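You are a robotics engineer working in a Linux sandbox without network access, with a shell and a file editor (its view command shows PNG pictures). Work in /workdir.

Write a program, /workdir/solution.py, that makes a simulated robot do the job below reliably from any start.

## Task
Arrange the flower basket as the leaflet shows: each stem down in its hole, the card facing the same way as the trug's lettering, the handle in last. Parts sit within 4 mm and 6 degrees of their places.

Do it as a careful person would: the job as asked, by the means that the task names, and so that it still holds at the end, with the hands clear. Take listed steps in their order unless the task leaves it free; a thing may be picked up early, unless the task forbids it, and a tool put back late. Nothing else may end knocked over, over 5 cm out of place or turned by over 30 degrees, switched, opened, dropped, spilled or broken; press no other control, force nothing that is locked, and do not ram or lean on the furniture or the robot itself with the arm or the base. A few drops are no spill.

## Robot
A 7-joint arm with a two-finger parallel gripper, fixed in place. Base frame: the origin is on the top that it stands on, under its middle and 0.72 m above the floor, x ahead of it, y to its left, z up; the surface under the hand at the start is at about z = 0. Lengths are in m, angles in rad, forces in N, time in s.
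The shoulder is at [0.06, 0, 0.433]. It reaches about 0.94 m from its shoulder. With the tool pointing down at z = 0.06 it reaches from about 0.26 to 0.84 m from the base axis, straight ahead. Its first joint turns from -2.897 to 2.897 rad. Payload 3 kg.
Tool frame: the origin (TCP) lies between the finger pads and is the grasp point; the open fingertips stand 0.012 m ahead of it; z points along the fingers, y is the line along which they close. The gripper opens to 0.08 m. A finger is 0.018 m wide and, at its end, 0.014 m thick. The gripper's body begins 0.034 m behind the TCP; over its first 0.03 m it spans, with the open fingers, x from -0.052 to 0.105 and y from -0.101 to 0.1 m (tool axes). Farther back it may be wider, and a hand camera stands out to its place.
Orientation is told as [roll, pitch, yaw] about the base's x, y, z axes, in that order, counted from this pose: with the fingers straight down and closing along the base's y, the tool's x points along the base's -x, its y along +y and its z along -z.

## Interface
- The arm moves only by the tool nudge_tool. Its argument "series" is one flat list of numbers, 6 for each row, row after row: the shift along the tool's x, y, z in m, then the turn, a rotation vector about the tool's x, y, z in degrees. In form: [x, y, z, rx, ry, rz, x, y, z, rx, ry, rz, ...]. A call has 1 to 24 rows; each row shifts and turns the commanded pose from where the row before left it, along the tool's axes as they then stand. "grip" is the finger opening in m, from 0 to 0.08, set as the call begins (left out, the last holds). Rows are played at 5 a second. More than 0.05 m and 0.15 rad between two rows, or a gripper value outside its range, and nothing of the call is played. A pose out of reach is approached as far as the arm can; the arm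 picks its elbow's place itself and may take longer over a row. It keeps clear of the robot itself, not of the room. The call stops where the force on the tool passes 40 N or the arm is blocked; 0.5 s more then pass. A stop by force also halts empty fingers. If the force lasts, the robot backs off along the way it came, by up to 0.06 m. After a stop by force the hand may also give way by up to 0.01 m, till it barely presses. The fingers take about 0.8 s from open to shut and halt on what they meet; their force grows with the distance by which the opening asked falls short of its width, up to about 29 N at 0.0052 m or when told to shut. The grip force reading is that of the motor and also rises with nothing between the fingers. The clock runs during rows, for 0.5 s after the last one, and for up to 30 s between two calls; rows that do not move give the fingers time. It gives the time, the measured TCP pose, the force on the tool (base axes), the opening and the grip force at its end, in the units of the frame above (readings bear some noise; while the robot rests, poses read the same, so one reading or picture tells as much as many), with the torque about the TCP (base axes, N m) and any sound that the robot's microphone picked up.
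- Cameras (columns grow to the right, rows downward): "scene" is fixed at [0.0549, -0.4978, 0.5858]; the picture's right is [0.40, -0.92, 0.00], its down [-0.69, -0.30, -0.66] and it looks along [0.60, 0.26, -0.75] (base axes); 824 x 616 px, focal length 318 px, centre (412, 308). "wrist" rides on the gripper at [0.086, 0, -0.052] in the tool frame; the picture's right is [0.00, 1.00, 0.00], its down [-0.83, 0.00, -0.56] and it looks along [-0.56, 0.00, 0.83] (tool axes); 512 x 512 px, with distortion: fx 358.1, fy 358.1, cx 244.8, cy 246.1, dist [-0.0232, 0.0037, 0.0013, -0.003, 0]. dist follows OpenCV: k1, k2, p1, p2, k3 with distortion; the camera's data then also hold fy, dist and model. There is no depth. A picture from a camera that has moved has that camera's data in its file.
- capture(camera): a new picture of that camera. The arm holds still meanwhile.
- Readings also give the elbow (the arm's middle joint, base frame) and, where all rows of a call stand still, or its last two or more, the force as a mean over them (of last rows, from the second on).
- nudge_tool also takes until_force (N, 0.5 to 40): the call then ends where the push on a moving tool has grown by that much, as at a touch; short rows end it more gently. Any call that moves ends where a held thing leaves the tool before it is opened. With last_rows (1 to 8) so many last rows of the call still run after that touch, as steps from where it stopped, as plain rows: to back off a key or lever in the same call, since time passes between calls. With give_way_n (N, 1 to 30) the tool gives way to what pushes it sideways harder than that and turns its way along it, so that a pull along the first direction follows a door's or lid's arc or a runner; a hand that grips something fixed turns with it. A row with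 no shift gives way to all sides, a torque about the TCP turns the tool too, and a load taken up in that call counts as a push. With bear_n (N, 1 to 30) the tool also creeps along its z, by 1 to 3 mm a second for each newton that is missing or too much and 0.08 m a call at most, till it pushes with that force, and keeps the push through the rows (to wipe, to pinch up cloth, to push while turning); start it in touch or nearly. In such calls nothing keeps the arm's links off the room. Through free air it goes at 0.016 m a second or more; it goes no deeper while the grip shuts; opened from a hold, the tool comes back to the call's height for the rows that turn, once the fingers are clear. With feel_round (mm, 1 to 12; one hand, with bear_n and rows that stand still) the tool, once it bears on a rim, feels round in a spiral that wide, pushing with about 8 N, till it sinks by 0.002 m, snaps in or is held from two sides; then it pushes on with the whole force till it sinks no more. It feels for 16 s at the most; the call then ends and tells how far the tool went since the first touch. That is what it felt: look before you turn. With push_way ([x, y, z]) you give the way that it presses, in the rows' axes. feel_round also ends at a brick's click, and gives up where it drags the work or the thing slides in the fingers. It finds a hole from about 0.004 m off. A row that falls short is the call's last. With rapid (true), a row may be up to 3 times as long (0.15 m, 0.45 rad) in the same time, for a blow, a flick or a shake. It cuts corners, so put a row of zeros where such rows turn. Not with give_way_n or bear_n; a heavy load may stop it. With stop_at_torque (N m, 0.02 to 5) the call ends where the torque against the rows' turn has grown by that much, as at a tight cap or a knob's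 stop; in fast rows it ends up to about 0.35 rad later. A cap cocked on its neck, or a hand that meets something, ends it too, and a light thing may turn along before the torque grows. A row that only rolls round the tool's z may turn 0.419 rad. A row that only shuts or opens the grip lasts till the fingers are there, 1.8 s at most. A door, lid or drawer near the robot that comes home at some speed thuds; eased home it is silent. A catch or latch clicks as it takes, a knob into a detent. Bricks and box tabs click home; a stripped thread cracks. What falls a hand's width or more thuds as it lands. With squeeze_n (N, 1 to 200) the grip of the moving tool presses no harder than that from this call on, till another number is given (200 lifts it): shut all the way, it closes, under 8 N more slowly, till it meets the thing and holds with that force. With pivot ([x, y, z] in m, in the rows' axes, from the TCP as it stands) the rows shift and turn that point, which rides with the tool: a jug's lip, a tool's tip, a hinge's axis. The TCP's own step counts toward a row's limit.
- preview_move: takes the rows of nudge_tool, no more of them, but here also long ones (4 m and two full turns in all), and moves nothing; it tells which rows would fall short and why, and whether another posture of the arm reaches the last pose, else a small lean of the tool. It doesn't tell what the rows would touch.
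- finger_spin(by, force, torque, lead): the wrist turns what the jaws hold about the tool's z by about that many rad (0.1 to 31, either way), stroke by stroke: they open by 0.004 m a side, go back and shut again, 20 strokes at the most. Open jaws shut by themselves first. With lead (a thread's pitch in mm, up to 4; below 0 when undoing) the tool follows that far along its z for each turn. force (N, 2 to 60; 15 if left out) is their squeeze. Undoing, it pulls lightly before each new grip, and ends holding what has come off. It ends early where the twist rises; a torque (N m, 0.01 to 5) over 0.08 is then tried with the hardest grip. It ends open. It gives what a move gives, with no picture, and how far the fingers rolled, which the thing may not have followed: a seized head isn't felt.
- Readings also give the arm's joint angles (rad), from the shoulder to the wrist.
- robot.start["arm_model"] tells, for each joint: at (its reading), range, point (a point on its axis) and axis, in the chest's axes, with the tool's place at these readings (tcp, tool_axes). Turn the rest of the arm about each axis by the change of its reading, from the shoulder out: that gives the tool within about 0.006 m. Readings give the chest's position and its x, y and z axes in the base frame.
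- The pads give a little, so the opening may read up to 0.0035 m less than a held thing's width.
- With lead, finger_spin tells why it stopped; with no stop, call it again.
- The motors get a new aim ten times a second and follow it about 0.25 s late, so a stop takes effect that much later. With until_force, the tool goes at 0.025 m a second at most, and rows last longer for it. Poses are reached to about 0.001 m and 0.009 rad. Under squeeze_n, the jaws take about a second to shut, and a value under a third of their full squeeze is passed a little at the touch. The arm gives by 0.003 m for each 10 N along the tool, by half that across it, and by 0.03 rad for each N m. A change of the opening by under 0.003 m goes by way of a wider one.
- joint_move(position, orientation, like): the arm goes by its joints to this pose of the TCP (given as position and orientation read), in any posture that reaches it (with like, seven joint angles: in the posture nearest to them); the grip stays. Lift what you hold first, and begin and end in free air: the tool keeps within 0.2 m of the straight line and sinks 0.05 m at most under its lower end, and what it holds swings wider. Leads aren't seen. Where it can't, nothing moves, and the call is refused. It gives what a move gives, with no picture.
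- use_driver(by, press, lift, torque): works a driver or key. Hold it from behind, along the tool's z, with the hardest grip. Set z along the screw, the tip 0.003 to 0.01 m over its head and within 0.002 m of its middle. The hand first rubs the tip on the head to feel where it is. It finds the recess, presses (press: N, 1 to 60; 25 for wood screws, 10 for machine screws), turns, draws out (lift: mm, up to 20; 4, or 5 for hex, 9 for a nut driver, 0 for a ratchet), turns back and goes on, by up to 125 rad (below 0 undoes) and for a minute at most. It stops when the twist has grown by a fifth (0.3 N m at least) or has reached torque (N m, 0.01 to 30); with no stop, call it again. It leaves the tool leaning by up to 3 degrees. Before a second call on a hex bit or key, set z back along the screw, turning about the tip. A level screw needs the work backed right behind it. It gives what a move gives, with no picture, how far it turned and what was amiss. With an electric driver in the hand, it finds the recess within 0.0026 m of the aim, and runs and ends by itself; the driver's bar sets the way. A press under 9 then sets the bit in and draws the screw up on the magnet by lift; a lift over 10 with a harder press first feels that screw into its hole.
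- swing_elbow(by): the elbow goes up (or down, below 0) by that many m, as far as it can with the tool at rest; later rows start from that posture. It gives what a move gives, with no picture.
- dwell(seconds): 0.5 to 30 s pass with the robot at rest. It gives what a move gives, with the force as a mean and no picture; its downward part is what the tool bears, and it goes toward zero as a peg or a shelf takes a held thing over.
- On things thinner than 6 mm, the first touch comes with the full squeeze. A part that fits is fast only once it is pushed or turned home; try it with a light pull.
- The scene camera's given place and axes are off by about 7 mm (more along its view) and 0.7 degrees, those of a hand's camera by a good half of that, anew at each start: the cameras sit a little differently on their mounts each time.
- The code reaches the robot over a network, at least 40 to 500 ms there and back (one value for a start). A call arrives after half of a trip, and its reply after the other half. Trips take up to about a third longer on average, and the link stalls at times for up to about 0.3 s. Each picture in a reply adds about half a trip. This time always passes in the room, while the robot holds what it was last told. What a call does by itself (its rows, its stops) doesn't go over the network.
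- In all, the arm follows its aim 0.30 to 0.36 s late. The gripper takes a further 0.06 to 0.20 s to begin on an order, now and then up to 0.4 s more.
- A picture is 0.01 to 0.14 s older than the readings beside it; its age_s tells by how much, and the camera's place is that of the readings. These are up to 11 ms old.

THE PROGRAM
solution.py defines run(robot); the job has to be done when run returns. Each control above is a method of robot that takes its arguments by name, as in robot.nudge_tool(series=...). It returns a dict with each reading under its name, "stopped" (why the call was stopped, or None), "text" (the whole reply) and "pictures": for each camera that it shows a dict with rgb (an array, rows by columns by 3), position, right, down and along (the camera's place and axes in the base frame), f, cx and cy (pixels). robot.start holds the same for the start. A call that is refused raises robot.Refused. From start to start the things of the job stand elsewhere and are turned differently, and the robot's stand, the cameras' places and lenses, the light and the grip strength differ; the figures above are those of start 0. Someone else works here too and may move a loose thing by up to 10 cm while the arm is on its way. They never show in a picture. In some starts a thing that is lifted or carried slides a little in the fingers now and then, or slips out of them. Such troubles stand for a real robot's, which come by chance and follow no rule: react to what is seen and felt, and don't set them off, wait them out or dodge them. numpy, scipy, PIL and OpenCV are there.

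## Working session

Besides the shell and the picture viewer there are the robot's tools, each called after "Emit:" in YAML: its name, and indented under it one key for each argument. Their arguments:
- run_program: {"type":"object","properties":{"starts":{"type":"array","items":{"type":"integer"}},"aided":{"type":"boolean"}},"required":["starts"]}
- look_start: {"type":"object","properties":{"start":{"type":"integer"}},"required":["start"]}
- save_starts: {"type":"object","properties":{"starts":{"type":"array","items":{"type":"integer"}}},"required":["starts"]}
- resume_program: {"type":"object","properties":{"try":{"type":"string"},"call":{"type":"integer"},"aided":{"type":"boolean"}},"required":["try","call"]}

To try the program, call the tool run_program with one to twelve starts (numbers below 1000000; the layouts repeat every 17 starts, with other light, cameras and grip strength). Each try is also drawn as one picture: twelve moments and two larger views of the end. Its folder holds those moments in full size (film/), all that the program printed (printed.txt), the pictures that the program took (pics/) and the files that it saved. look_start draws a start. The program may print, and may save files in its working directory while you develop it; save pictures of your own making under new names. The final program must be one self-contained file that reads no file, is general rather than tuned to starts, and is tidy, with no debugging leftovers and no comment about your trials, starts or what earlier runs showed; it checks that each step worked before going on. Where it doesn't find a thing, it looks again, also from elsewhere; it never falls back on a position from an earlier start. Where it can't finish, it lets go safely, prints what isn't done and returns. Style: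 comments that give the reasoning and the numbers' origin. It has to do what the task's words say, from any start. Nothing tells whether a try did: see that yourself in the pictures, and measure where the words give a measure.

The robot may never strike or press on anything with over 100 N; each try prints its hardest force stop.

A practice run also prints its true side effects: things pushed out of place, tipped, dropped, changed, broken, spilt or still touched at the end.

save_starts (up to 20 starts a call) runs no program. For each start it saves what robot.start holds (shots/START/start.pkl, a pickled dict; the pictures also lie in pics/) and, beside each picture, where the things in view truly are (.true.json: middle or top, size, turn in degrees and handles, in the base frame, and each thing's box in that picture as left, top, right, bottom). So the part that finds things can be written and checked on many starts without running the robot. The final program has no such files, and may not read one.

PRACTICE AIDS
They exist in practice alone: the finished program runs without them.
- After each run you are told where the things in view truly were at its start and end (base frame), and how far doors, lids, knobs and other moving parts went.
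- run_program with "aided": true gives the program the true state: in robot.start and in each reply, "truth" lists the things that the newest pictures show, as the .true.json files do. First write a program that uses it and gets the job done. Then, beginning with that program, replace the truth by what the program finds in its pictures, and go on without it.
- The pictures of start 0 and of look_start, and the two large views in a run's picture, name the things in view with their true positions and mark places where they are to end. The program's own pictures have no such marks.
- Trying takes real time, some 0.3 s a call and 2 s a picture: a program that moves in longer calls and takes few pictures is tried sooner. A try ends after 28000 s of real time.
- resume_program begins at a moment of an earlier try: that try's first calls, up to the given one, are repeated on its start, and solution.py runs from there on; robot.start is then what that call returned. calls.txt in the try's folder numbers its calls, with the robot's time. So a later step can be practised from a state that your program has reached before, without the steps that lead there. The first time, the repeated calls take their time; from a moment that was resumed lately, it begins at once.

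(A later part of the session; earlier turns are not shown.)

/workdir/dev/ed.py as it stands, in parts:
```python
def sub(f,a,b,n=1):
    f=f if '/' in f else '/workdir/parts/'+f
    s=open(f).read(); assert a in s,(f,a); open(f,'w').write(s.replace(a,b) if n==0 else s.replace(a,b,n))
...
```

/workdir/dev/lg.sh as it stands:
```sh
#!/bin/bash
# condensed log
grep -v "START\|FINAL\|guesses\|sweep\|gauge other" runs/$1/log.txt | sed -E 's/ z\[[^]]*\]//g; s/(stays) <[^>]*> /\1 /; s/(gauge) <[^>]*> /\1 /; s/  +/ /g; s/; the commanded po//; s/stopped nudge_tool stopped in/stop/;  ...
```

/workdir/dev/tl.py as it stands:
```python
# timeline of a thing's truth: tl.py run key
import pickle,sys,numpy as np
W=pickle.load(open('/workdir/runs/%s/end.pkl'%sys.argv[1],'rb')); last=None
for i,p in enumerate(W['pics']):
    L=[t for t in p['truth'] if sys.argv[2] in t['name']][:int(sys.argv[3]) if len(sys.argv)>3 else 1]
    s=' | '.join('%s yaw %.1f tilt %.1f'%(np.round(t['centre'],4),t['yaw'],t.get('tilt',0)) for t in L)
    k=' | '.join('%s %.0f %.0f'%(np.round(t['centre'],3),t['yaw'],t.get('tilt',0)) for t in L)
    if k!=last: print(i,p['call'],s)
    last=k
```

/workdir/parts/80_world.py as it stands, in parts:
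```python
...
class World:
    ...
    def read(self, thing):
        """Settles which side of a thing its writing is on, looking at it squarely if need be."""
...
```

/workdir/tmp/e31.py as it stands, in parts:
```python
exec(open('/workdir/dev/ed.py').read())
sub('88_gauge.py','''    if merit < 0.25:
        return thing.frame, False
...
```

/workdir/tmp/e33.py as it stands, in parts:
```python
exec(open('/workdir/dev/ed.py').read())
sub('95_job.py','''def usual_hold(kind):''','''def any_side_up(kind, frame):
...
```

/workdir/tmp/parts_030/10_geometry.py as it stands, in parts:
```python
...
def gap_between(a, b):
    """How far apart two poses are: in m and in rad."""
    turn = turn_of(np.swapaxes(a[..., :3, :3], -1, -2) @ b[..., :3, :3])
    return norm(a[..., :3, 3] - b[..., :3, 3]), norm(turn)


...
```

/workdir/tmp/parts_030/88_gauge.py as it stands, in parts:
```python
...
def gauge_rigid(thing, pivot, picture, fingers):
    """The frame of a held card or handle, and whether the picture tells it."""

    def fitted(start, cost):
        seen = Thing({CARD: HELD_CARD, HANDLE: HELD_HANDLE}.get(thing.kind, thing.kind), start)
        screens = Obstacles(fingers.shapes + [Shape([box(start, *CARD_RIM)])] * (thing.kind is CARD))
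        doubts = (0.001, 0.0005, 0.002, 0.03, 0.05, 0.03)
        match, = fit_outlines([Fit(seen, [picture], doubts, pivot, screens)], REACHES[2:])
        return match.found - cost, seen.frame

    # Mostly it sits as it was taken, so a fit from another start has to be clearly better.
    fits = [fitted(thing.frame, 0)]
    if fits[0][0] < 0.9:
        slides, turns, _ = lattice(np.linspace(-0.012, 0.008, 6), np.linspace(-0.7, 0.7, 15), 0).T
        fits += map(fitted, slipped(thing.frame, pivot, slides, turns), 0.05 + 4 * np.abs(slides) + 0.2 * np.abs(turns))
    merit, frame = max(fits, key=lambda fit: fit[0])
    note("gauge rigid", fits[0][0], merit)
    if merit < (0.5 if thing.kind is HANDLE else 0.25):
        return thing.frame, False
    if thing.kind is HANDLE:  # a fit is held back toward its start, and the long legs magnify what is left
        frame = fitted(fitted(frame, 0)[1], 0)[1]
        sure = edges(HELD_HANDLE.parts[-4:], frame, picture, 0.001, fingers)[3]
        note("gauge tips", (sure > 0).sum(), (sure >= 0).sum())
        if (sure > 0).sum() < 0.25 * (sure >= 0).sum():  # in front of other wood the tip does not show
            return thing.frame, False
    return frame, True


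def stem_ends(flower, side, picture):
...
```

```bash
cd /workdir; cat parts/95_job.py parts/99_run.py
```

```text
# ---------------------------------------------------------------------------------------------
# The job: which part goes next, and what has to be moved first.
# ---------------------------------------------------------------------------------------------

EASY = 2.2  # a transfer that costs more is so awkward that laying the part down anew is safer
TRIES = 10  # for each of the leaflet's places
DROP = 0.008  # where the fingers would touch the table first, they let go of a flower this high


def resting(kind, yaw):
    """How a part comes to rest on the table, with its head or its middle over the origin."""
    if kind in FLOWERS:
        return lying(kind, np.zeros(3), yaw, tip_floor=None if kind in ROSES else 0)
    on_back = pose((0, -kind.anchor[1][2], WRAP if kind is HANDLE else STEM), spin((-np.pi / 2, 0, 0)))
    return flat_pose(0, 0, yaw) @ (np.eye(4) if kind is BRICK else on_back)


def any_side_up(kind, frame):
    """A resting part's frame, with those in which it has rolled about its own z."""
    return frame @ pose(rotation=yaws(180)) if kind is CARD else twins(kind, frame)


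def usual_hold(kind):
    """The hold that a part at rest on the table is best taken with."""
    if kind in FLOWERS:
        return hold_at(np.mean(kind.drum[:2]) * UP, 0, 2 * kind.drum[2] + 0.016, 0, lean=45)
    return {BRICK: HOLDS[BRICK][0], CARD: OVER_FLAT_CARD[0], HANDLE: hold_at(BAR_Z * UP, 0, 0.04, 0, roll=90)}[kind]


class Job:
    def __init__(self, robot):
        self.arm = Arm(robot)
        self.eyes = Eyes(robot, self.arm)
        self.world = World(self.arm, self.eyes)
        self.basket, self.hand = Basket(self.world), Hand(self.arm, self.eyes, self.world)
        self.laid = Counter()  # how often each part has been laid down anew
        self.lost = Counter()  # how often the part for each slot has had to be searched for
        self.failed = []       # the tool's poses in the picks that went wrong

    # -- Choosing ------------------------------------------------------------------------------

    def grips(self, thing, rough):
        """The grips of a thing. One failure may be chance; with more, grips like it cost much more."""
        pairs = grips(thing, rough)
        tools, counts = np.reshape([tool for _, tool in pairs], (-1, 4, 4)), np.zeros(len(pairs))
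        for failed in self.failed * bool(pairs):
            length, angle = gap_between(failed, tools)
            counts += (length < 0.03) & (angle < 0.3)
        return [(hold._replace(cost=hold.cost + 0.3 * count ** 2), tool) for (hold, tool), count in zip(pairs, counts)]

    def transfer(self, thing, slot, vary=False):
        """The cost, the hold and the pick that bring a thing straight to a slot, or None."""
        obstacles, pairs = self.world.obstacles(thing), self.grips(thing, rough=False)
        if vary and pairs:
            pairs = varied(thing, pairs, obstacles)
        return pairs and best_transfer(self.arm, thing, pairs, *self.basket.goals(slot), obstacles,
                                       lambda hold: unseen_tip(hold) * (thing.kind in STEMS))

    def any_pick(self, thing, obstacles, to_lay=False):
        """A hold and a pick, however rough, that get a thing off its place, or None; if asked,
        one in which the hand stays over the table as it lays the thing down."""
        pairs = self.grips(thing, rough=True)
        if to_lay:
            frames = any_side_up(thing.kind, shifted(resting(thing.kind, 0), (0.5, 0, DROP)))
            pairs = [(hold, tool) for hold, tool in pairs if workable(frames @ hold.tool, 0.001).any()]
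        found = list(itertools.islice(picks(self.arm, thing, pairs, obstacles), 1)) if pairs else []
        if pairs and (not found or to_lay and found[0][1].cost > EASY):
            found += itertools.islice(picks(self.arm, thing, varied(thing, pairs, obstacles), obstacles), 1)
        aside = [] if found or thing.upright else off_centre(pairs)
        if aside:
            found += itertools.islice(picks(self.arm, thing, varied(thing, aside, obstacles), obstacles), 1)
        return min(found, key=lambda each: each[1].cost, default=None)

    def resting_places(self, kind, avoid=()):
        """Frames in which a part can be laid on free table and be taken again with a good hold,
        and their costs. Only the table between the base and the things is sure to be there."""
        world, axes = self.world, self.world.one(LEAFLET).frame
        known = carry(inverse(axes), np.vstack([np.zeros(3)] + [thing.points for thing in world.things]))
        low, high = known.min(0)[:2] + 0.02, known.max(0)[:2] - 0.02
        spots = carry(axes, lattice(*(np.arange(a, b, 0.025) for a, b in zip(low, high)), 0))
        obstacles = Obstacles(world.obstacles().shapes + self.basket.to_come())
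        around = Obstacles(obstacles.shapes[1:])  # all but the table
        spots = spots[(around.point_gap(spots + 0.01 * UP) > 0.035) & (np.abs(norm(spots) - 0.55) < 0.27)]
        balls = Thing(kind, np.eye(4)).balls(np.eye(4))[::3]
        usual, goals, goal_costs = usual_hold(kind), [], []
        # Each a height, a slant and a cost: a flat thing may be let go aslant, with its tip on the table.
        releases = [(0.001, 0, 0), (DROP, 0, 1)] + [(0.001, 0.5, 2), (0.001, 1, 4)] * (kind in STANDS)
        # The hold decides which headings the arm can serve, so each heading offers its best places.
        for yaw in np.arange(12) * np.pi / 6:
            frames = shifted(resting(kind, yaw), spots)
            tips = carry(inverse(axes), frames[:, :3, 3])[:, :2]
            frames = frames[((tips > low) & (tips < high)).all(1)]
            tools, free = frames @ usual.tool, around.load_gap(frames, balls)
            gaps = np.minimum(*(around.hand_gap(backed(tools, by), hand_boxes(usual.opening)) for by in (0, BACK_OFF)))
            costs = np.where((free > 0.015) & (gaps > 0.008), 15 * (0.06 - free) + 20 * np.maximum(0.03 - gaps, 0), np.inf)
            for place in avoid:
                costs += 10 * np.maximum(0.3 - norm((frames[:, :3, 3] - place)[:, :2]), 0)
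            own = cheapest(costs)[:75:3]
            costs = costs[own] + (self.arm.reachable(tools[own], obstacles, effort=0)[1] if len(own) else 0)
            for best, (height, slant, extra) in itertools.product(cheapest(costs)[:4], releases):
                goals += list(any_side_up(kind, shifted(frames[own[best]], height * UP) @ pose(rotation=spin((slant, 0, 0)))))
                goal_costs += [costs[best] + extra] * (len(goals) - len(goal_costs))
        return np.reshape(goals, (-1, 4, 4)), np.array(goal_costs)

    # -- Doing ---------------------------------------------------------------------------------

    @contextlib.contextmanager
    def holding(self, thing, hold, move):
        """Picks a thing up; the pick counts as failed unless all that follows it goes well."""
        self.failed.append(move.stops[1])
        self.hand.pick(thing, hold, move)
        yield
        self.failed.pop()

    def lay_anew(self, thing, avoid=(), depth=0):
        """Moves a part to free table, and before it a flower that is in its way; tells whether it could."""
        found = self.any_pick(thing, self.world.obstacles(thing), to_lay=True)
        if found:
            note("LAY ANEW", thing, nm(found[0]), found[1].cost)
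            with self.holding(thing, *found):
                self.hand.put_down(*self.resting_places(thing.kind, avoid))
            self.laid[thing] += 1
            return True
        return depth < 2 and self.make_way(thing, avoid, depth)

    def make_way(self, thing, avoid=(), depth=0):
        """Moves the nearest flower without which a thing can be picked up; tells whether it could.
        The card comes before all flowers, so for its sake they even leave the basket again."""
        movable = self.world.all_of(*FLOWERS) if thing.kind is CARD else self.basket.loose(*FLOWERS)
        near = sorted((other for other in movable if other is not thing and norm(other.middle - thing.middle) < 0.3),
                      key=lambda other: norm(other.middle - thing.middle))
        for group in [[other] for other in near[:4]] + [near]:
            if group and self.any_pick(thing, self.world.obstacles(thing, *group)):
                return any(self.lay_anew(other, (*avoid, thing.middle), depth + 1) for other in group)
        return False

    def save_hemmed_in(self):
        """Moves the flowers that the growing basket would put out of reach."""
        world, basket = self.world, self.basket
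        for thing in basket.loose(*FLOWERS):
            if not self.laid[thing] and Obstacles([world.one(TRUG).shape()]).point_gap(thing.points).min() < 0.2:
                last = [slot for slot in STEPS if slot.kind is thing.kind][-1]
                now = world.obstacles(thing)
                if not self.any_pick(thing, Obstacles(now.shapes + basket.to_come(last))) and self.any_pick(thing, now):
                    self.lay_anew(thing)

    def try_to_fill(self, slot, loose):
        """Fills a slot with one of some parts, or does one thing that brings that nearer; tells
        whether there was such a thing to do. A fallen card or handle may have to be stood up first."""
        goals = [slot] + STANDS.get(slot.kind, []) * (not loose[0].upright)
        for goal, vary in itertools.product(goals, (False, True)):
            plans = [(*plan, thing) for thing in loose for plan in [self.transfer(thing, goal, vary)] if plan]
            cost, hold, pick, thing = min(plans, key=lambda plan: plan[0], default=(np.inf, None, None, None))
            note("PLAN", goal.name, cost, thing, hold and nm(hold), self.world.tight)
            awkward = cost > EASY if slot.kind in FLOWERS else goal is goals[-1] and vary and not plans
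            if awkward and not (thing and self.laid[thing]) \
                    and any(self.lay_anew(each) for each in sorted(loose, key=self.laid.__getitem__)):
                return True
            if plans:
                with self.holding(thing, hold, pick):
                    self.hand.set_in(self.basket, goal)
                self.basket.inspect(thing)
                return True
        return any(self.make_way(thing) for thing in loose)

    def advance(self, slot):
        world, loose = self.world, self.basket.loose(slot.kind)
        if not loose:
            self.lost[slot] += 1
            if self.lost[slot] > 2:
                raise Trouble(f"no {slot.kind.name} can be found")
            raise Mishap(f"no {slot.kind.name} was found", world.one(TRUG).anchor)
        try:
            if not self.try_to_fill(slot, loose):
                world.tight = True
                if not self.try_to_fill(slot, loose):
                    raise Mishap(f"the {slot.kind.name} is out of the hand's reach", loose[0].anchor)
        finally:
            world.tight = False

    def empty_hand(self):
        """Puts back what a mishap has left in the hand: standing if it can, else on the table."""
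        self.hand.keep()
        thing = self.world.held
        for stand in STANDS.get(thing and thing.kind, [])[::-1]:
            try:
                return self.hand.set_in(self.basket, stand)
            except Mishap:
                if not self.world.held:
                    raise
        if self.world.held:
            back, (goals, costs) = twins(thing.kind, thing.frame), self.resting_places(thing.kind)
            self.hand.put_down(np.concatenate([goals, back]), np.append(costs, [10] * len(back)))

    def build(self):
        """Takes the leaflet's steps in their order; a part that has come out again goes back first."""
        tries, checked, places, begun = Counter(), None, (), False
        while True:
            try:
                for place in places:
                    self.world.review(place)
                places, undone = (), self.basket.undone()
                tries[tuple(undone[:1])] += 1
                if max(tries.values()) > TRIES:
                    raise Trouble("a step failed too often")
                self.empty_hand()
                if not begun:
                    self.save_hemmed_in()
                    begun = True
                # The whole basket is checked after each row, and again at the end.
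                if (not undone or undone[0] in (STEPS[6], STEPS[-1])) and checked != undone:
                    checked = undone
                    self.basket.inspect(*[self.basket.filling(each) for each in STEPS if each not in undone])
                elif undone:
                    self.advance(undone[0])
                else:
                    return
            except Mishap as mishap:
                print(f"Trying again: {mishap}.")
                note("MISHAP", mishap)
                places = mishap.places

    def finish(self):
        """Leaves the hand empty and clear of everything."""
        for _ in range(2):
            with contextlib.suppress(Mishap, Trouble):
                self.empty_hand()
        if self.world.held:  # with no better place for it, it goes down till it touches
            self.arm.shift(-self.arm.lowest(self.arm.aim) * UP, step=0.005, until_force=TOUCH)
            self.hand.let_go(self.arm.tool @ inverse(self.hand.grasp))
        self.arm.withdraw(self.world.obstacles(), 0.25)


def run(robot):
    job = Job(robot)
    try:
        job.world.survey()
        job.build()
    except (Trouble, robot.Refused) as trouble:
        print(f"Giving up: {trouble}.")
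    finally:
        job.finish()
    undone = job.basket.undone() if job.world.all_of(TRUG) else STEPS
    print("Not done: " + "; ".join(slot.name for slot in undone) if undone else "The basket is arranged.")
```

```bash
cd /workdir; cat > tmp/e34.py <<'EOF'
exec(open('/workdir/dev/ed.py').read())
sub('88_gauge.py', """        if (sure > 0).sum() < 0.25 * (sure >= 0).sum():  # in front of other wood the tip does not show
            return thing.frame, False
""", """        if (sure > 0).sum() < 0.25 * (sure >= 0).sum():  # in front of other wood the tip does not show
            return thing.frame, False
        if (sure < 0).all() and gap_between(frame, thing.frame)[1] < 0.12:  # the bar alone tells no smaller turn
            return thing.frame, True
""", 1)
EOF
python3 tmp/e34.py; dev/lg.sh 031_start7 200 | grep -v "rows \[\|went \[\|POSTURE\|follow\|big <\|no route" | head -50; python3 dev/tl.py 031_start7 card | tail -5
```

```text
[0|0|1] EXP C2
[0|0|3] PLAN brick in the trug 0.777 <brick [ 0.271 -0.217 0.037] err[-0.2 -1.1 -0. ] dtilt0 dyaw0.1> -24/w54/z54/o80 False
[9|12|3] stays <brick [ 0.271 -0.217 0.037] err[ 0.2 -0.9 -0. ] dtilt0 dyaw-0.1> 1 1 1 True
[11|18|3] reached <brick [ 0.271 -0.217 0.037] err[ 0.2 -0.9 -0. ] dtilt0 dyaw-0.1> [-0. -0.2 -0.6] [-0.2 -0.3 0.2]
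[12|20|3] gripped 0.0535 0.054
[24|39|4] gauge brick 0.114 0.114
[24|39|4] gauge <brick [0.389 0.148 0.134] err[ 0.1 -0.2 -0.4] dtilt0 dyaw-179.7> [0.5 0.6 0.5] [0.4 0.2 0.3] 0.0535
[27|41|4] stays <trug [0.392 0.149 0.025] err[-0.2 -0.8 0. ] dtilt0 dyaw0.6> 2 0 0 True
[32|48|4] above <brick [0.392 0.15 0.084] err[-0.7 -0.2 -0.9] dtilt-1 dyaw179.7>
[34|55|4] felt <brick [0.392 0.15 0.041] err[-0.5 -0.5 -0.7] dtilt0 dyaw179.7> [-1.2 -0.6] depth 37.7 of 0.038 [0.4 0.5 0. ] False False
[43|66|5] stays <trug [0.392 0.149 0.025] err[-0.3 -0.8 0. ] dtilt0 dyaw0.6> 2 0.975 0.831 True
[43|66|5] stays <brick [0.391 0.15 0.041] err[-0.8 -0.6 0. ] dtilt0 dyaw-179.9> 2 0.976 0.752 True
[43|66|5] stays <brick [0.391 0.151 0.041] err[-0.8 -0.4 0. ] dtilt0 dyaw-179.9> 2 0.976 0.752 True
[43|66|6] PLAN card in hole 3 of the front row 0.436 <card [ 0.351 -0.181 0.045] err[-1.1 -0.5 -0. ] dtilt-1 dyaw0.9> 9/w40/z66/o58 False
[48|78|7] fell short 0.0759 0.158 [-2.171 -0.047 1.211 2.843 -1.852 -0.161 1.114]
[58|87|9] stays <card [ 0.351 -0.18 0.045] err[-1.2 0.2 -0.2] dtilt-1 dyaw0.4> 1 0.633 0.798 True
[60|92|9] reached <card [ 0.351 -0.18 0.045] err[-1.2 0.2 -0.2] dtilt-1 dyaw0.4> [-0.5 -2.2 -0.5] [ 0.6 -0.6 -0.1]
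[61|94|9] gripped 0.0398 0.04
[71|116|11] gauge rigid 0.952 0.952
[71|116|11] gauge <card [0.407 0.218 0.24 ] err[ 1.7 -1. 1.9] dtilt-0 dyaw-2.6> [-0.7 0.8 -0.9] [-2.7 -0.8 -0.3] 0.0398
[74|120|11] EXP DROP [ 0.0135 -0.0251 0.1811]
[76|123|11] MISHAP the card slipped out
[83|130|11] stays <trug [0.392 0.149 0.025] err[-0.1 -1. 0. ] dtilt0 dyaw0.6> 2 0.916 0.859 True
[83|130|11] stays <brick [0.392 0.15 0.041] err[-0.2 -0.9 0. ] dtilt0 dyaw-179.8> 2 0.864 0.523 True
[92|143|13] settle <card [ 0.351 -0.181 0.045] FALSE? dtilt-151 dyaw-41.5> 2 0.0596 0.128 [0. 0.17 0.17]
[120|186|17] settle <card [ 0.351 -0.18 0.045] FALSE? dtilt-151 dyaw-50.7> 2 0.0872 0.0897 [0.02 0.15 0.14]
[120|186|17] settle <card [0.526 0.28 0.082] FALSE? dtilt-107 dyaw-60.9> 2 0.338 0.2 [0.02 0.02]
[130|202|18] settle <card [0.153 0.382 0.017] FALSE? dtilt-129 dyaw0.8> 2 0.189 0.194 [-0.2 -0.07 -0.1 ]
[166|261|22] settle <card [ 0.351 -0.18 0.045] FALSE? dtilt-151 dyaw-46.1> 2 0.0559 0.0949 [0.04 0.15 0.14]
[176|281|24] settle <card [-0.018 0.405 0.097] FALSE? dtilt-91 dyaw108.9> 2 0.0253 0 [-0.29]
[180|286|24] settle <card [-0.059 0.356 0.077] FALSE? dtilt-66 dyaw102.4> 2 0.0252 0 [-0.29]
[184|290|24] settle <card [-0.052 0.348 0.116] FALSE? dtilt-69 dyaw107.2> 2 0.0253 0 [-0.29]
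[187|295|25] settle <card [0.497 0.46 0.023] FALSE? dtilt-62 dyaw2.6> 2 0.104 0.171 [-0.05]
[187|295|25] MISHAP no card was found
[198|308|26] stays <trug [0.392 0.149 0.025] err[-0.4 -1.1 0. ] dtilt0 dyaw0.6> 3 0.987 1 True
[198|308|26] stays <brick [0.391 0.15 0.041] err[-0.6 -0.7 0. ] dtilt0 dyaw180.0> 3 0.916 0.643 True
[198|308|26] stays <daisy [0.263 0.192 0.012] err[-0.5 -0.9 -0.3] dtilt0> 2 0.923 1 True
[198|308|26] stays <pink rose [0.182 0.132 0.012] err[-1. -2.2 -2.7] dtilt2> 2 0.786 1 True
[207|322|28] settle <card [ 0.351 -0.18 0.045] FALSE? dtilt-152 dyaw-42.6> 2 0.0555 0.0833 [0.02 0.14 0.14]
[226|345|29] settle <card [0.188 0.203 0.096] FALSE? dtilt-69 dyaw-137.3> 2 0.137 0.185 [-0.28 -0.09 -0.14]
[248|384|31] settle <card [ 0.351 -0.18 0.045] FALSE? dtilt-151 dyaw-38.3> 2 0.0548 0.0769 [0.01 0.13 0.13]
[258|400|33] settle <card [0.148 0.363 0.011] FALSE? dtilt-76 dyaw38.6> 2 0.133 0.228 [-0.08 -0.09 -0.04]
[283|463|44] settle <card [-0.239 0.121 0.095] FALSE? dtilt-67 dyaw114.6> 2 0.085 0.122 [-0.16]
[292|476|45] settle <card [0.418 0.061 0.037] FALSE? dtilt-124 dyaw-24.4> 2 0.0352 0.285 [-0.17 -0.01 -0.03]
[299|485|46] settle <card [-0.042 0.259 0.119] FALSE? dtilt-52 dyaw88.8> 2 0.0253 0.0556 [-0.24]
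[337|552|51] settle <card [ 0.351 -0.18 0.045] FALSE? dtilt-152 dyaw-41.3> 2 0.0873 0.0516 [0.06 0.12 0.11]
[345|564|52] settle <card [ 0.346 -0.428 0.006] FALSE? dtilt-72 dyaw43.6> 2 0.0266 0.0558 [-0.24]
[357|583|53] settle <card [ 0.022 -0.449 0.061] FALSE? dtilt-142 dyaw-113.5> 2 0.0944 0.086 [-0.21 -0.2 -0.25]
[357|583|53] MISHAP no card was found
[367|592|54] stays <trug [0.391 0.149 0.025] err[-0.5 -1. 0. ] dtilt0 dyaw0.6> 3 0.985 1 True
0 9 [ 0.352 -0.18   0.045] yaw -104.0 tilt 2.0
6 71 [0.405 0.219 0.238] yaw 82.0 tilt 3.0
7 80 [0.447 0.181 0.033] yaw -63.0 tilt 152.0
```

```bash
cd /workdir; dev/lg.sh 031_start6 200 | grep -v "rows \[\|went \[\|POSTURE\|follow\|big <\|no route\|above" | head -110
```

```text
[0|0|1] EXP C2
[0|0|2] PLAN brick in the trug 0.704 <brick [ 0.462 -0.112 0.029] err[-0. -0.6 0. ] dtilt0 dyaw0.1> -12/w54/z54/o80 False
[8|9|3] stays <brick [ 0.459 -0.109 0.029] FALSE? dtilt0 dyaw0.1> 1 0.632 1 True
[10|14|3] reached <brick [ 0.459 -0.109 0.029] FALSE? dtilt0 dyaw0.1> [-0.2 0.8 0.1] [-0.3 -0.1 -0.4]
[11|16|3] gripped 0.0535 0.054
[16|22|4] gauge brick 0.0148 0.114
[16|22|4] gauge <brick [ 0.381 -0.043 0.129] FALSE? dtilt0 dyaw-0.3> [-11.5 0. -2.5] [ 0.3 -0. -0.2] 0.0535
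[19|25|5] gauge brick 0.0155 0.111
[19|25|5] gauge <brick [ 0.397 -0.028 0.175] FALSE? dtilt0 dyaw-0.1> [-10.8 -0.4 -2.9] [ 0.2 -0. -0.2] 0.0535
[22|28|5] stays <trug [ 0.388 -0.035 0.025] err[-0.1 -0.8 0. ] dtilt0 dyaw0.3> 2 0 0 True
[28|36|5] stop row 9: touchs [-0.1, -1.4, 1.0]
[28|36|5] felt <brick [ 0.388 -0.035 0.079] FALSE? dtilt0 dyaw0.3> [0.1 0.1] depth 0.214 of 0.038 [-0.1 -1.4 1. ] False True
[35|44|5] stop row 8: touchs [0.4, -0.3, -0.4]
[35|44|5] felt <brick [ 0.39 -0.033 0.078] FALSE? dtilt-1 dyaw0.5> [-2.6 -0.1] depth 0.914 of 0.038 [ 0.4 -0.3 -0.4] False True
[42|52|5] stop row 7: touchs [0.6, -0.8, 0.5]
[42|52|5] felt <brick [ 0.387 -0.036 0.078] FALSE? dtilt-1 dyaw0.5> [2.2 0.4] depth 0.895 of 0.038 [ 0.6 -0.8 0.5] False True
[49|61|6] stop row 7: touchs [-0.2, 0.0, 0.6]
[49|61|6] felt <brick [ 0.385 -0.037 0.078] FALSE? dtilt-1 dyaw0.7> [ 4. -0.4] depth 0.895 of 0.038 [-0.2 0. 0.6] False True
[56|70|6] stop row 10: touch [0.4, -0.7, 0.4]
[56|70|6] felt <brick [ 0.394 -0.03 0.075] FALSE? dtilt-2 dyaw0.2> [-7.4 0.5] depth 3.61 of 0.038 [ 0.4 -0.7 0.4] False True
[64|82|6] stop row 11: touch [-0.2, 0.0, -1.2]
[64|82|6] felt <brick [ 0.393 -0.029 0.056] FALSE? dtilt-16 dyaw0.2> [-6.9 -1. ] depth 22.6 of 0.038 [-0.2 0. -1.2] False True
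[81|100|10] gauge brick 0.0523 0.0812
[81|100|10] gauge <brick [ 0.429 -0.091 0.125] FALSE? dtilt-0 dyaw-0.3> [-0. -0.1 5. ] [ 0. 15.4 0.6] 0.0529
[84|103|11] gauge brick 0.0286 0.0812
[84|103|11] gauge <brick [ 0.38 -0.111 0.125] FALSE? dtilt1 dyaw0.4> [-0.4 0.1 5.3] [-0.3 16. -0.1] 0.0529
[89|115|13] stays <trug [ 0.388 -0.035 0.025] err[-0.2 -0.7 0. ] dtilt0 dyaw0.3> 2 1 1 True
[95|123|13] stop row 9: touchs [-0.3, -0.1, -0.1]
[95|123|13] felt <brick [ 0.389 -0.036 0.079] FALSE? dtilt0 dyaw0.3> [ 0.2 -1.6] depth 0.243 of 0.038 [-0.3 -0.1 -0.1] False True
[101|130|13] stop row 9: touchs [0.1, 0.1, -1.0]
[101|130|13] felt <brick [ 0.387 -0.035 0.078] FALSE? dtilt-1 dyaw0.4> [-0.8 -0.2] depth 0.531 of 0.038 [ 0.1 0.1 -1. ] False True
[106|136|13] stop row 6: touchs [0.5, -0.5, -0.3]
[106|136|13] felt <brick [ 0.388 -0.032 0.079] FALSE? dtilt-1 dyaw0.4> [1.8 1.6] depth 0.208 of 0.038 [ 0.5 -0.5 -0.3] False True
[110|141|13] stop row 7: touchs [0.4, -0.3, 0.8]
[110|141|13] felt <brick [ 0.387 -0.037 0.079] FALSE? dtilt-1 dyaw0.4> [-2. -0.7] depth 0.431 of 0.038 [ 0.4 -0.3 0.8] False True
[115|147|13] stop row 8: touchs [0.7, -0.3, 1.2]
[115|147|13] felt <brick [ 0.391 -0.032 0.078] FALSE? dtilt-1 dyaw0.3> [ 4.2 -0.5] depth 0.854 of 0.038 [ 0.7 -0.3 1.2] False True
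[122|156|13] stop row 7: touchs [0.3, -0.6, 0.2]
[122|156|13] felt <brick [ 0.385 -0.038 0.078] FALSE? dtilt-1 dyaw-0.1> [-4. -0.5] depth 0.531 of 0.038 [ 0.3 -0.6 0.2] False True
[147|185|19] gauge brick 0.0815 0.0815
[147|185|19] gauge <brick [ 0.412 -0.01 0.11 ] FALSE? dtilt0 dyaw-0.1> [-0.5 -0.4 -0.1] [ 0.1 -0.2 0.2] 0.0533
[150|187|19] stays <trug [ 0.388 -0.035 0.025] err[-0.2 -0.7 0. ] dtilt0 dyaw0.3> 2 0 0 True
[156|195|19] stop row 9: touchs [0.4, -0.8, 0.0]
[156|195|19] felt <brick [ 0.387 -0.035 0.078] FALSE? dtilt-1 dyaw0.5> [-0.6 -0.1] depth 0.817 of 0.038 [ 0.4 -0.8 0. ] False True
[160|200|19] stop row 9: touchs [1.1, 0.9, -0.3]
[160|200|19] felt <brick [ 0.39 -0.033 0.077] FALSE? dtilt-1 dyaw0.5> [ 3. -0.5] depth 1.5 of 0.038 [ 1.1 0.9 -0.3] False True
[167|208|19] stop row 7: touchs [0.2, 0.4, 0.8]
[167|208|19] felt <brick [ 0.389 -0.033 0.078] FALSE? dtilt-1 dyaw0.5> [1.9 0.8] depth 0.942 of 0.038 [0.2 0.4 0.8] False True
[171|214|19] stop row 8: touchs [0.3, 0.4, -0.3]
[171|214|19] felt <brick [ 0.386 -0.037 0.078] FALSE? dtilt-1 dyaw0.5> [-3.2 -0.7] depth 1.14 of 0.038 [ 0.3 0.4 -0.3] False True
[178|222|19] stop row 8: touchs [-0.4, -0.4, -0.5]
[178|222|19] felt <brick [ 0.392 -0.032 0.077] FALSE? dtilt-1 dyaw0.5> [ 5.6 -1. ] depth 1.6 of 0.038 [-0.4 -0.4 -0.5] False True
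[185|230|19] stop row 6: touchs [0.2, -0.1, 0.7]
[185|230|19] felt <brick [ 0.39 -0.031 0.079] FALSE? dtilt0 dyaw-0.0> [3.6 1. ] depth 0.458 of 0.038 [ 0.2 -0.1 0.7] False True
[187|233|19] MISHAP the brick did not go into its place
[201|255|22] settle <brick [0.584 0.42 0.029] err[0. 0.4 0. ] dtilt0 dyaw-0.1> 2 0.861 0.96 [ 0.22 0.84 0.31 -0.02 -0.01 0.91 0.25 0.24]
[207|260|24] settle <brick [0.584 0.421 0.029] err[-0.1 0.6 0. ] dtilt0 dyaw-0.1> 2 0.961 0.968 [0.86 0.86 0.94 0.23 0.19 0.94 0.23 0.19]
[207|260|24] PLAN brick in the trug 0.463 <brick [0.584 0.421 0.029] err[-0.1 0.6 0. ] dtilt0 dyaw-0.1> 0/w54/z54/o80 False
[211|266|25] stays <brick [0.584 0.421 0.029] err[0.1 0.6 0. ] dtilt0 dyaw-0.3> 1 0.962 1 True
[213|270|25] reached <brick [0.584 0.421 0.029] err[0.1 0.6 0. ] dtilt0 dyaw-0.3> [-0.2 0.4 0.9] [-0.2 -0.2 0.1]
[214|272|25] gripped 0.0535 0.054
[222|289|28] gauge brick 0.109 0.109
[222|289|28] gauge <brick [ 0.361 -0.061 0.11 ] err[ 0.2 -0.8 0.5] dtilt0 dyaw0.3> [ 0.6 -0.1 -0.5] [ 0.1 0.1 -0.1] 0.0535
[225|291|28] stays <trug [ 0.388 -0.035 0.025] err[-0.2 -0.7 0. ] dtilt0 dyaw0.3> 2 0 0 True
[232|304|28] stop row 18: touch [0.0, 1.2, 1.7]
[232|304|28] felt <brick [ 0.387 -0.034 0.042] err[-0.6 -0.2 1. ] dtilt0 dyaw0.3> [-0.2 -0.6] depth 37 of 0.038 [0. 1.2 1.7] False True
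[241|315|29] stays <trug [ 0.388 -0.035 0.025] err[-0.4 -0.6 0. ] dtilt0 dyaw0.3> 2 0.976 0.84 True
[241|315|29] stays <brick [ 0.388 -0.034 0.041] err[-0.2 0.2 0. ] dtilt0 dyaw0.2> 2 0.953 0.757 True
[241|315|29] stays <brick [ 0.388 -0.034 0.041] err[-0.1 0.3 0. ] dtilt0 dyaw0.2> 2 0.939 0.757 True
[241|315|30] PLAN card in hole 3 of the front row inf None None False
[241|315|43] PLAN card in hole 3 of the front row inf None None False
[241|315|45] PLAN card in hole 3 of the front row 2.77 <card [ 0.121 -0.237 0.045] err[-0.3 -0.7 -0. ] dtilt-1 dyaw0.8> 16/w40/z66/o58 True
[248|345|49] stays <card [ 0.121 -0.237 0.045] err[-0.3 -0.7 -0.1] dtilt-1 dyaw0.0> 1 0.734 0.798 True
[250|350|49] reached <card [ 0.121 -0.237 0.045] err[-0.3 -0.7 -0.1] dtilt-1 dyaw0.0> [-0.4 0.8 -0.1] [-0.3 -0.5 0.5]
[252|353|49] gripped 0.0397 0.04
[279|408|57] gauge rigid 0.991 0.991
[279|408|57] gauge <card [ 0.377 -0.152 0.156] err[-0.6 -0.6 1.1] dtilt-0 dyaw0.1> [-0.9 -0.2 -0.7] [ 0.1 -0.9 0.3] 0.0394
[282|411|57] EXP DROP [-0.0141 -0.0202 0.1877]
[284|414|57] MISHAP the card slipped out
[293|425|58] stays <trug [ 0.387 -0.035 0.025] err[-0.6 -0.6 0. ] dtilt0 dyaw0.3> 2 0.955 1 True
[293|425|58] stays <brick [ 0.388 -0.034 0.041] err[-0.3 0.1 0. ] dtilt0 dyaw0.1> 2 0.822 0.565 True
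[293|425|58] stays <pink rose [0.458 0.154 0.023] FALSE? dtilt13> 2 0 1 True
[293|425|58] stays <pink rose [0.341 0.056 0.015] err[ 1.2 -13.6 5. ] dtilt13> 2 0.0561 1 True
[300|434|60] settle <card [ 0.121 -0.237 0.045] FALSE? dtilt-90 dyaw-39.3> 2 0.0923 0.0327 [-0.06 -0.13 0.08 0.1 ]
[306|443|60] settle <card [0.345 0.038 0.004] err[-1.1 0.3 1.3] dtilt1 dyaw-0.1> 2 0.759 0.869 [0.72 0.48 0.12]
[306|443|60] front <card [0.345 0.038 0.004] err[-1.1 0.3 1.3] dtilt1 dyaw-0.1> 1.5
[309|446|61] settle <pink rose [0.415 0.129 0.01 ] err[-0.6 0.1 0.9] dtilt-1> 2 0.697 0.86 [0.71 0.71 0.09 0.78 0.63 0.33 0.24 0.76 0.62]
[309|446|61] settle <pink rose [0.34 0.07 0.01] err[-0.4 -0.3 0.3] dtilt-1> 2 0.721 0.876 [ 0.54 0.58 -0.02 0.8 0.46 0.8 0.7 0.47 0.3 ]
[309|446|61] PLAN card in hole 3 of the front row inf None None False
[309|446|61] PLAN card in hole 3 of the front row inf None None False
[309|446|61] PLAN card in its hole, facing any way inf None None False
[309|446|61] PLAN card in its hole, facing any way inf None None False
[309|446|61] PLAN card in its block inf None None False
[309|446|61] PLAN card in its block inf None None False
[309|446|65] LAY ANEW <card [0.345 0.038 0.004] err[-1.1 0.3 1.3] dtilt1 dyaw-0.1> -94/w28/z60/o73R 3.34
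[318|477|75] stays <card [0.345 0.038 0.004] err[-1. 0.3 1.3] dtilt1 dyaw0.4> 1 0.876 0.881 True
[321|485|75] reached <card [0.345 0.038 0.004] err[-1. 0.3 1.3] dtilt1 dyaw0.4> [-0.3 -0. 3. ] [-0.9 0.1 3.1]
[322|487|75] SOUND ['heard: thud']
[322|487|75] no grip 0.0013
[324|491|75] MISHAP the fingers did not get the card
[330|496|75] stays <trug [ 0.388 -0.035 0.025] err[-0.4 -0.6 0. ] dtilt0 dyaw0.3> 2 0.991 0.862 True
[330|496|75] stays <brick [ 0.388 -0.034 0.041] err[-0.1 -0.1 0. ] dtilt0 dyaw0.2> 2 0.787 0.518 True
[330|496|76] stays <pink rose [0.415 0.129 0.01 ] err[-0.9 0. 0.9] dtilt-1> 2 0.967 1 True
[330|496|76] stays <pink rose [0.34 0.07 0.01] err[ -2.4 -10.3 -4.7] dtilt-14> 2 0.0773 1 True
[338|510|77] settle <card [ 0.121 -0.237 0.045] FALSE? dtilt-90 dyaw-26.1> 2 0.0704 0.0683 [-0.09 0.13 0.12]
[342|516|78] settle <card [0.353 0.043 0.003] err[-0.6 -0.5 -0. ] dtilt-1 dyaw0.2> 2 0.951 1 [0.89 0.89 0.32]
[342|516|78] front <card [0.353 0.043 0.003] err[-0.6 -0.5 -0. ] dtilt-1 dyaw0.2> 1.5
[342|516|79] settle <pink rose [0.342 0.079 0.015] err[ 0. -1.1 0. ] dtilt0> 2 0.628 0.869 [ 0.57 0.57 -0. 0.67 0.77]
[342|516|79] PLAN card in hole 3 of the front row inf None None False
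[342|516|79] PLAN card in hole 3 of the front row inf None None False
```

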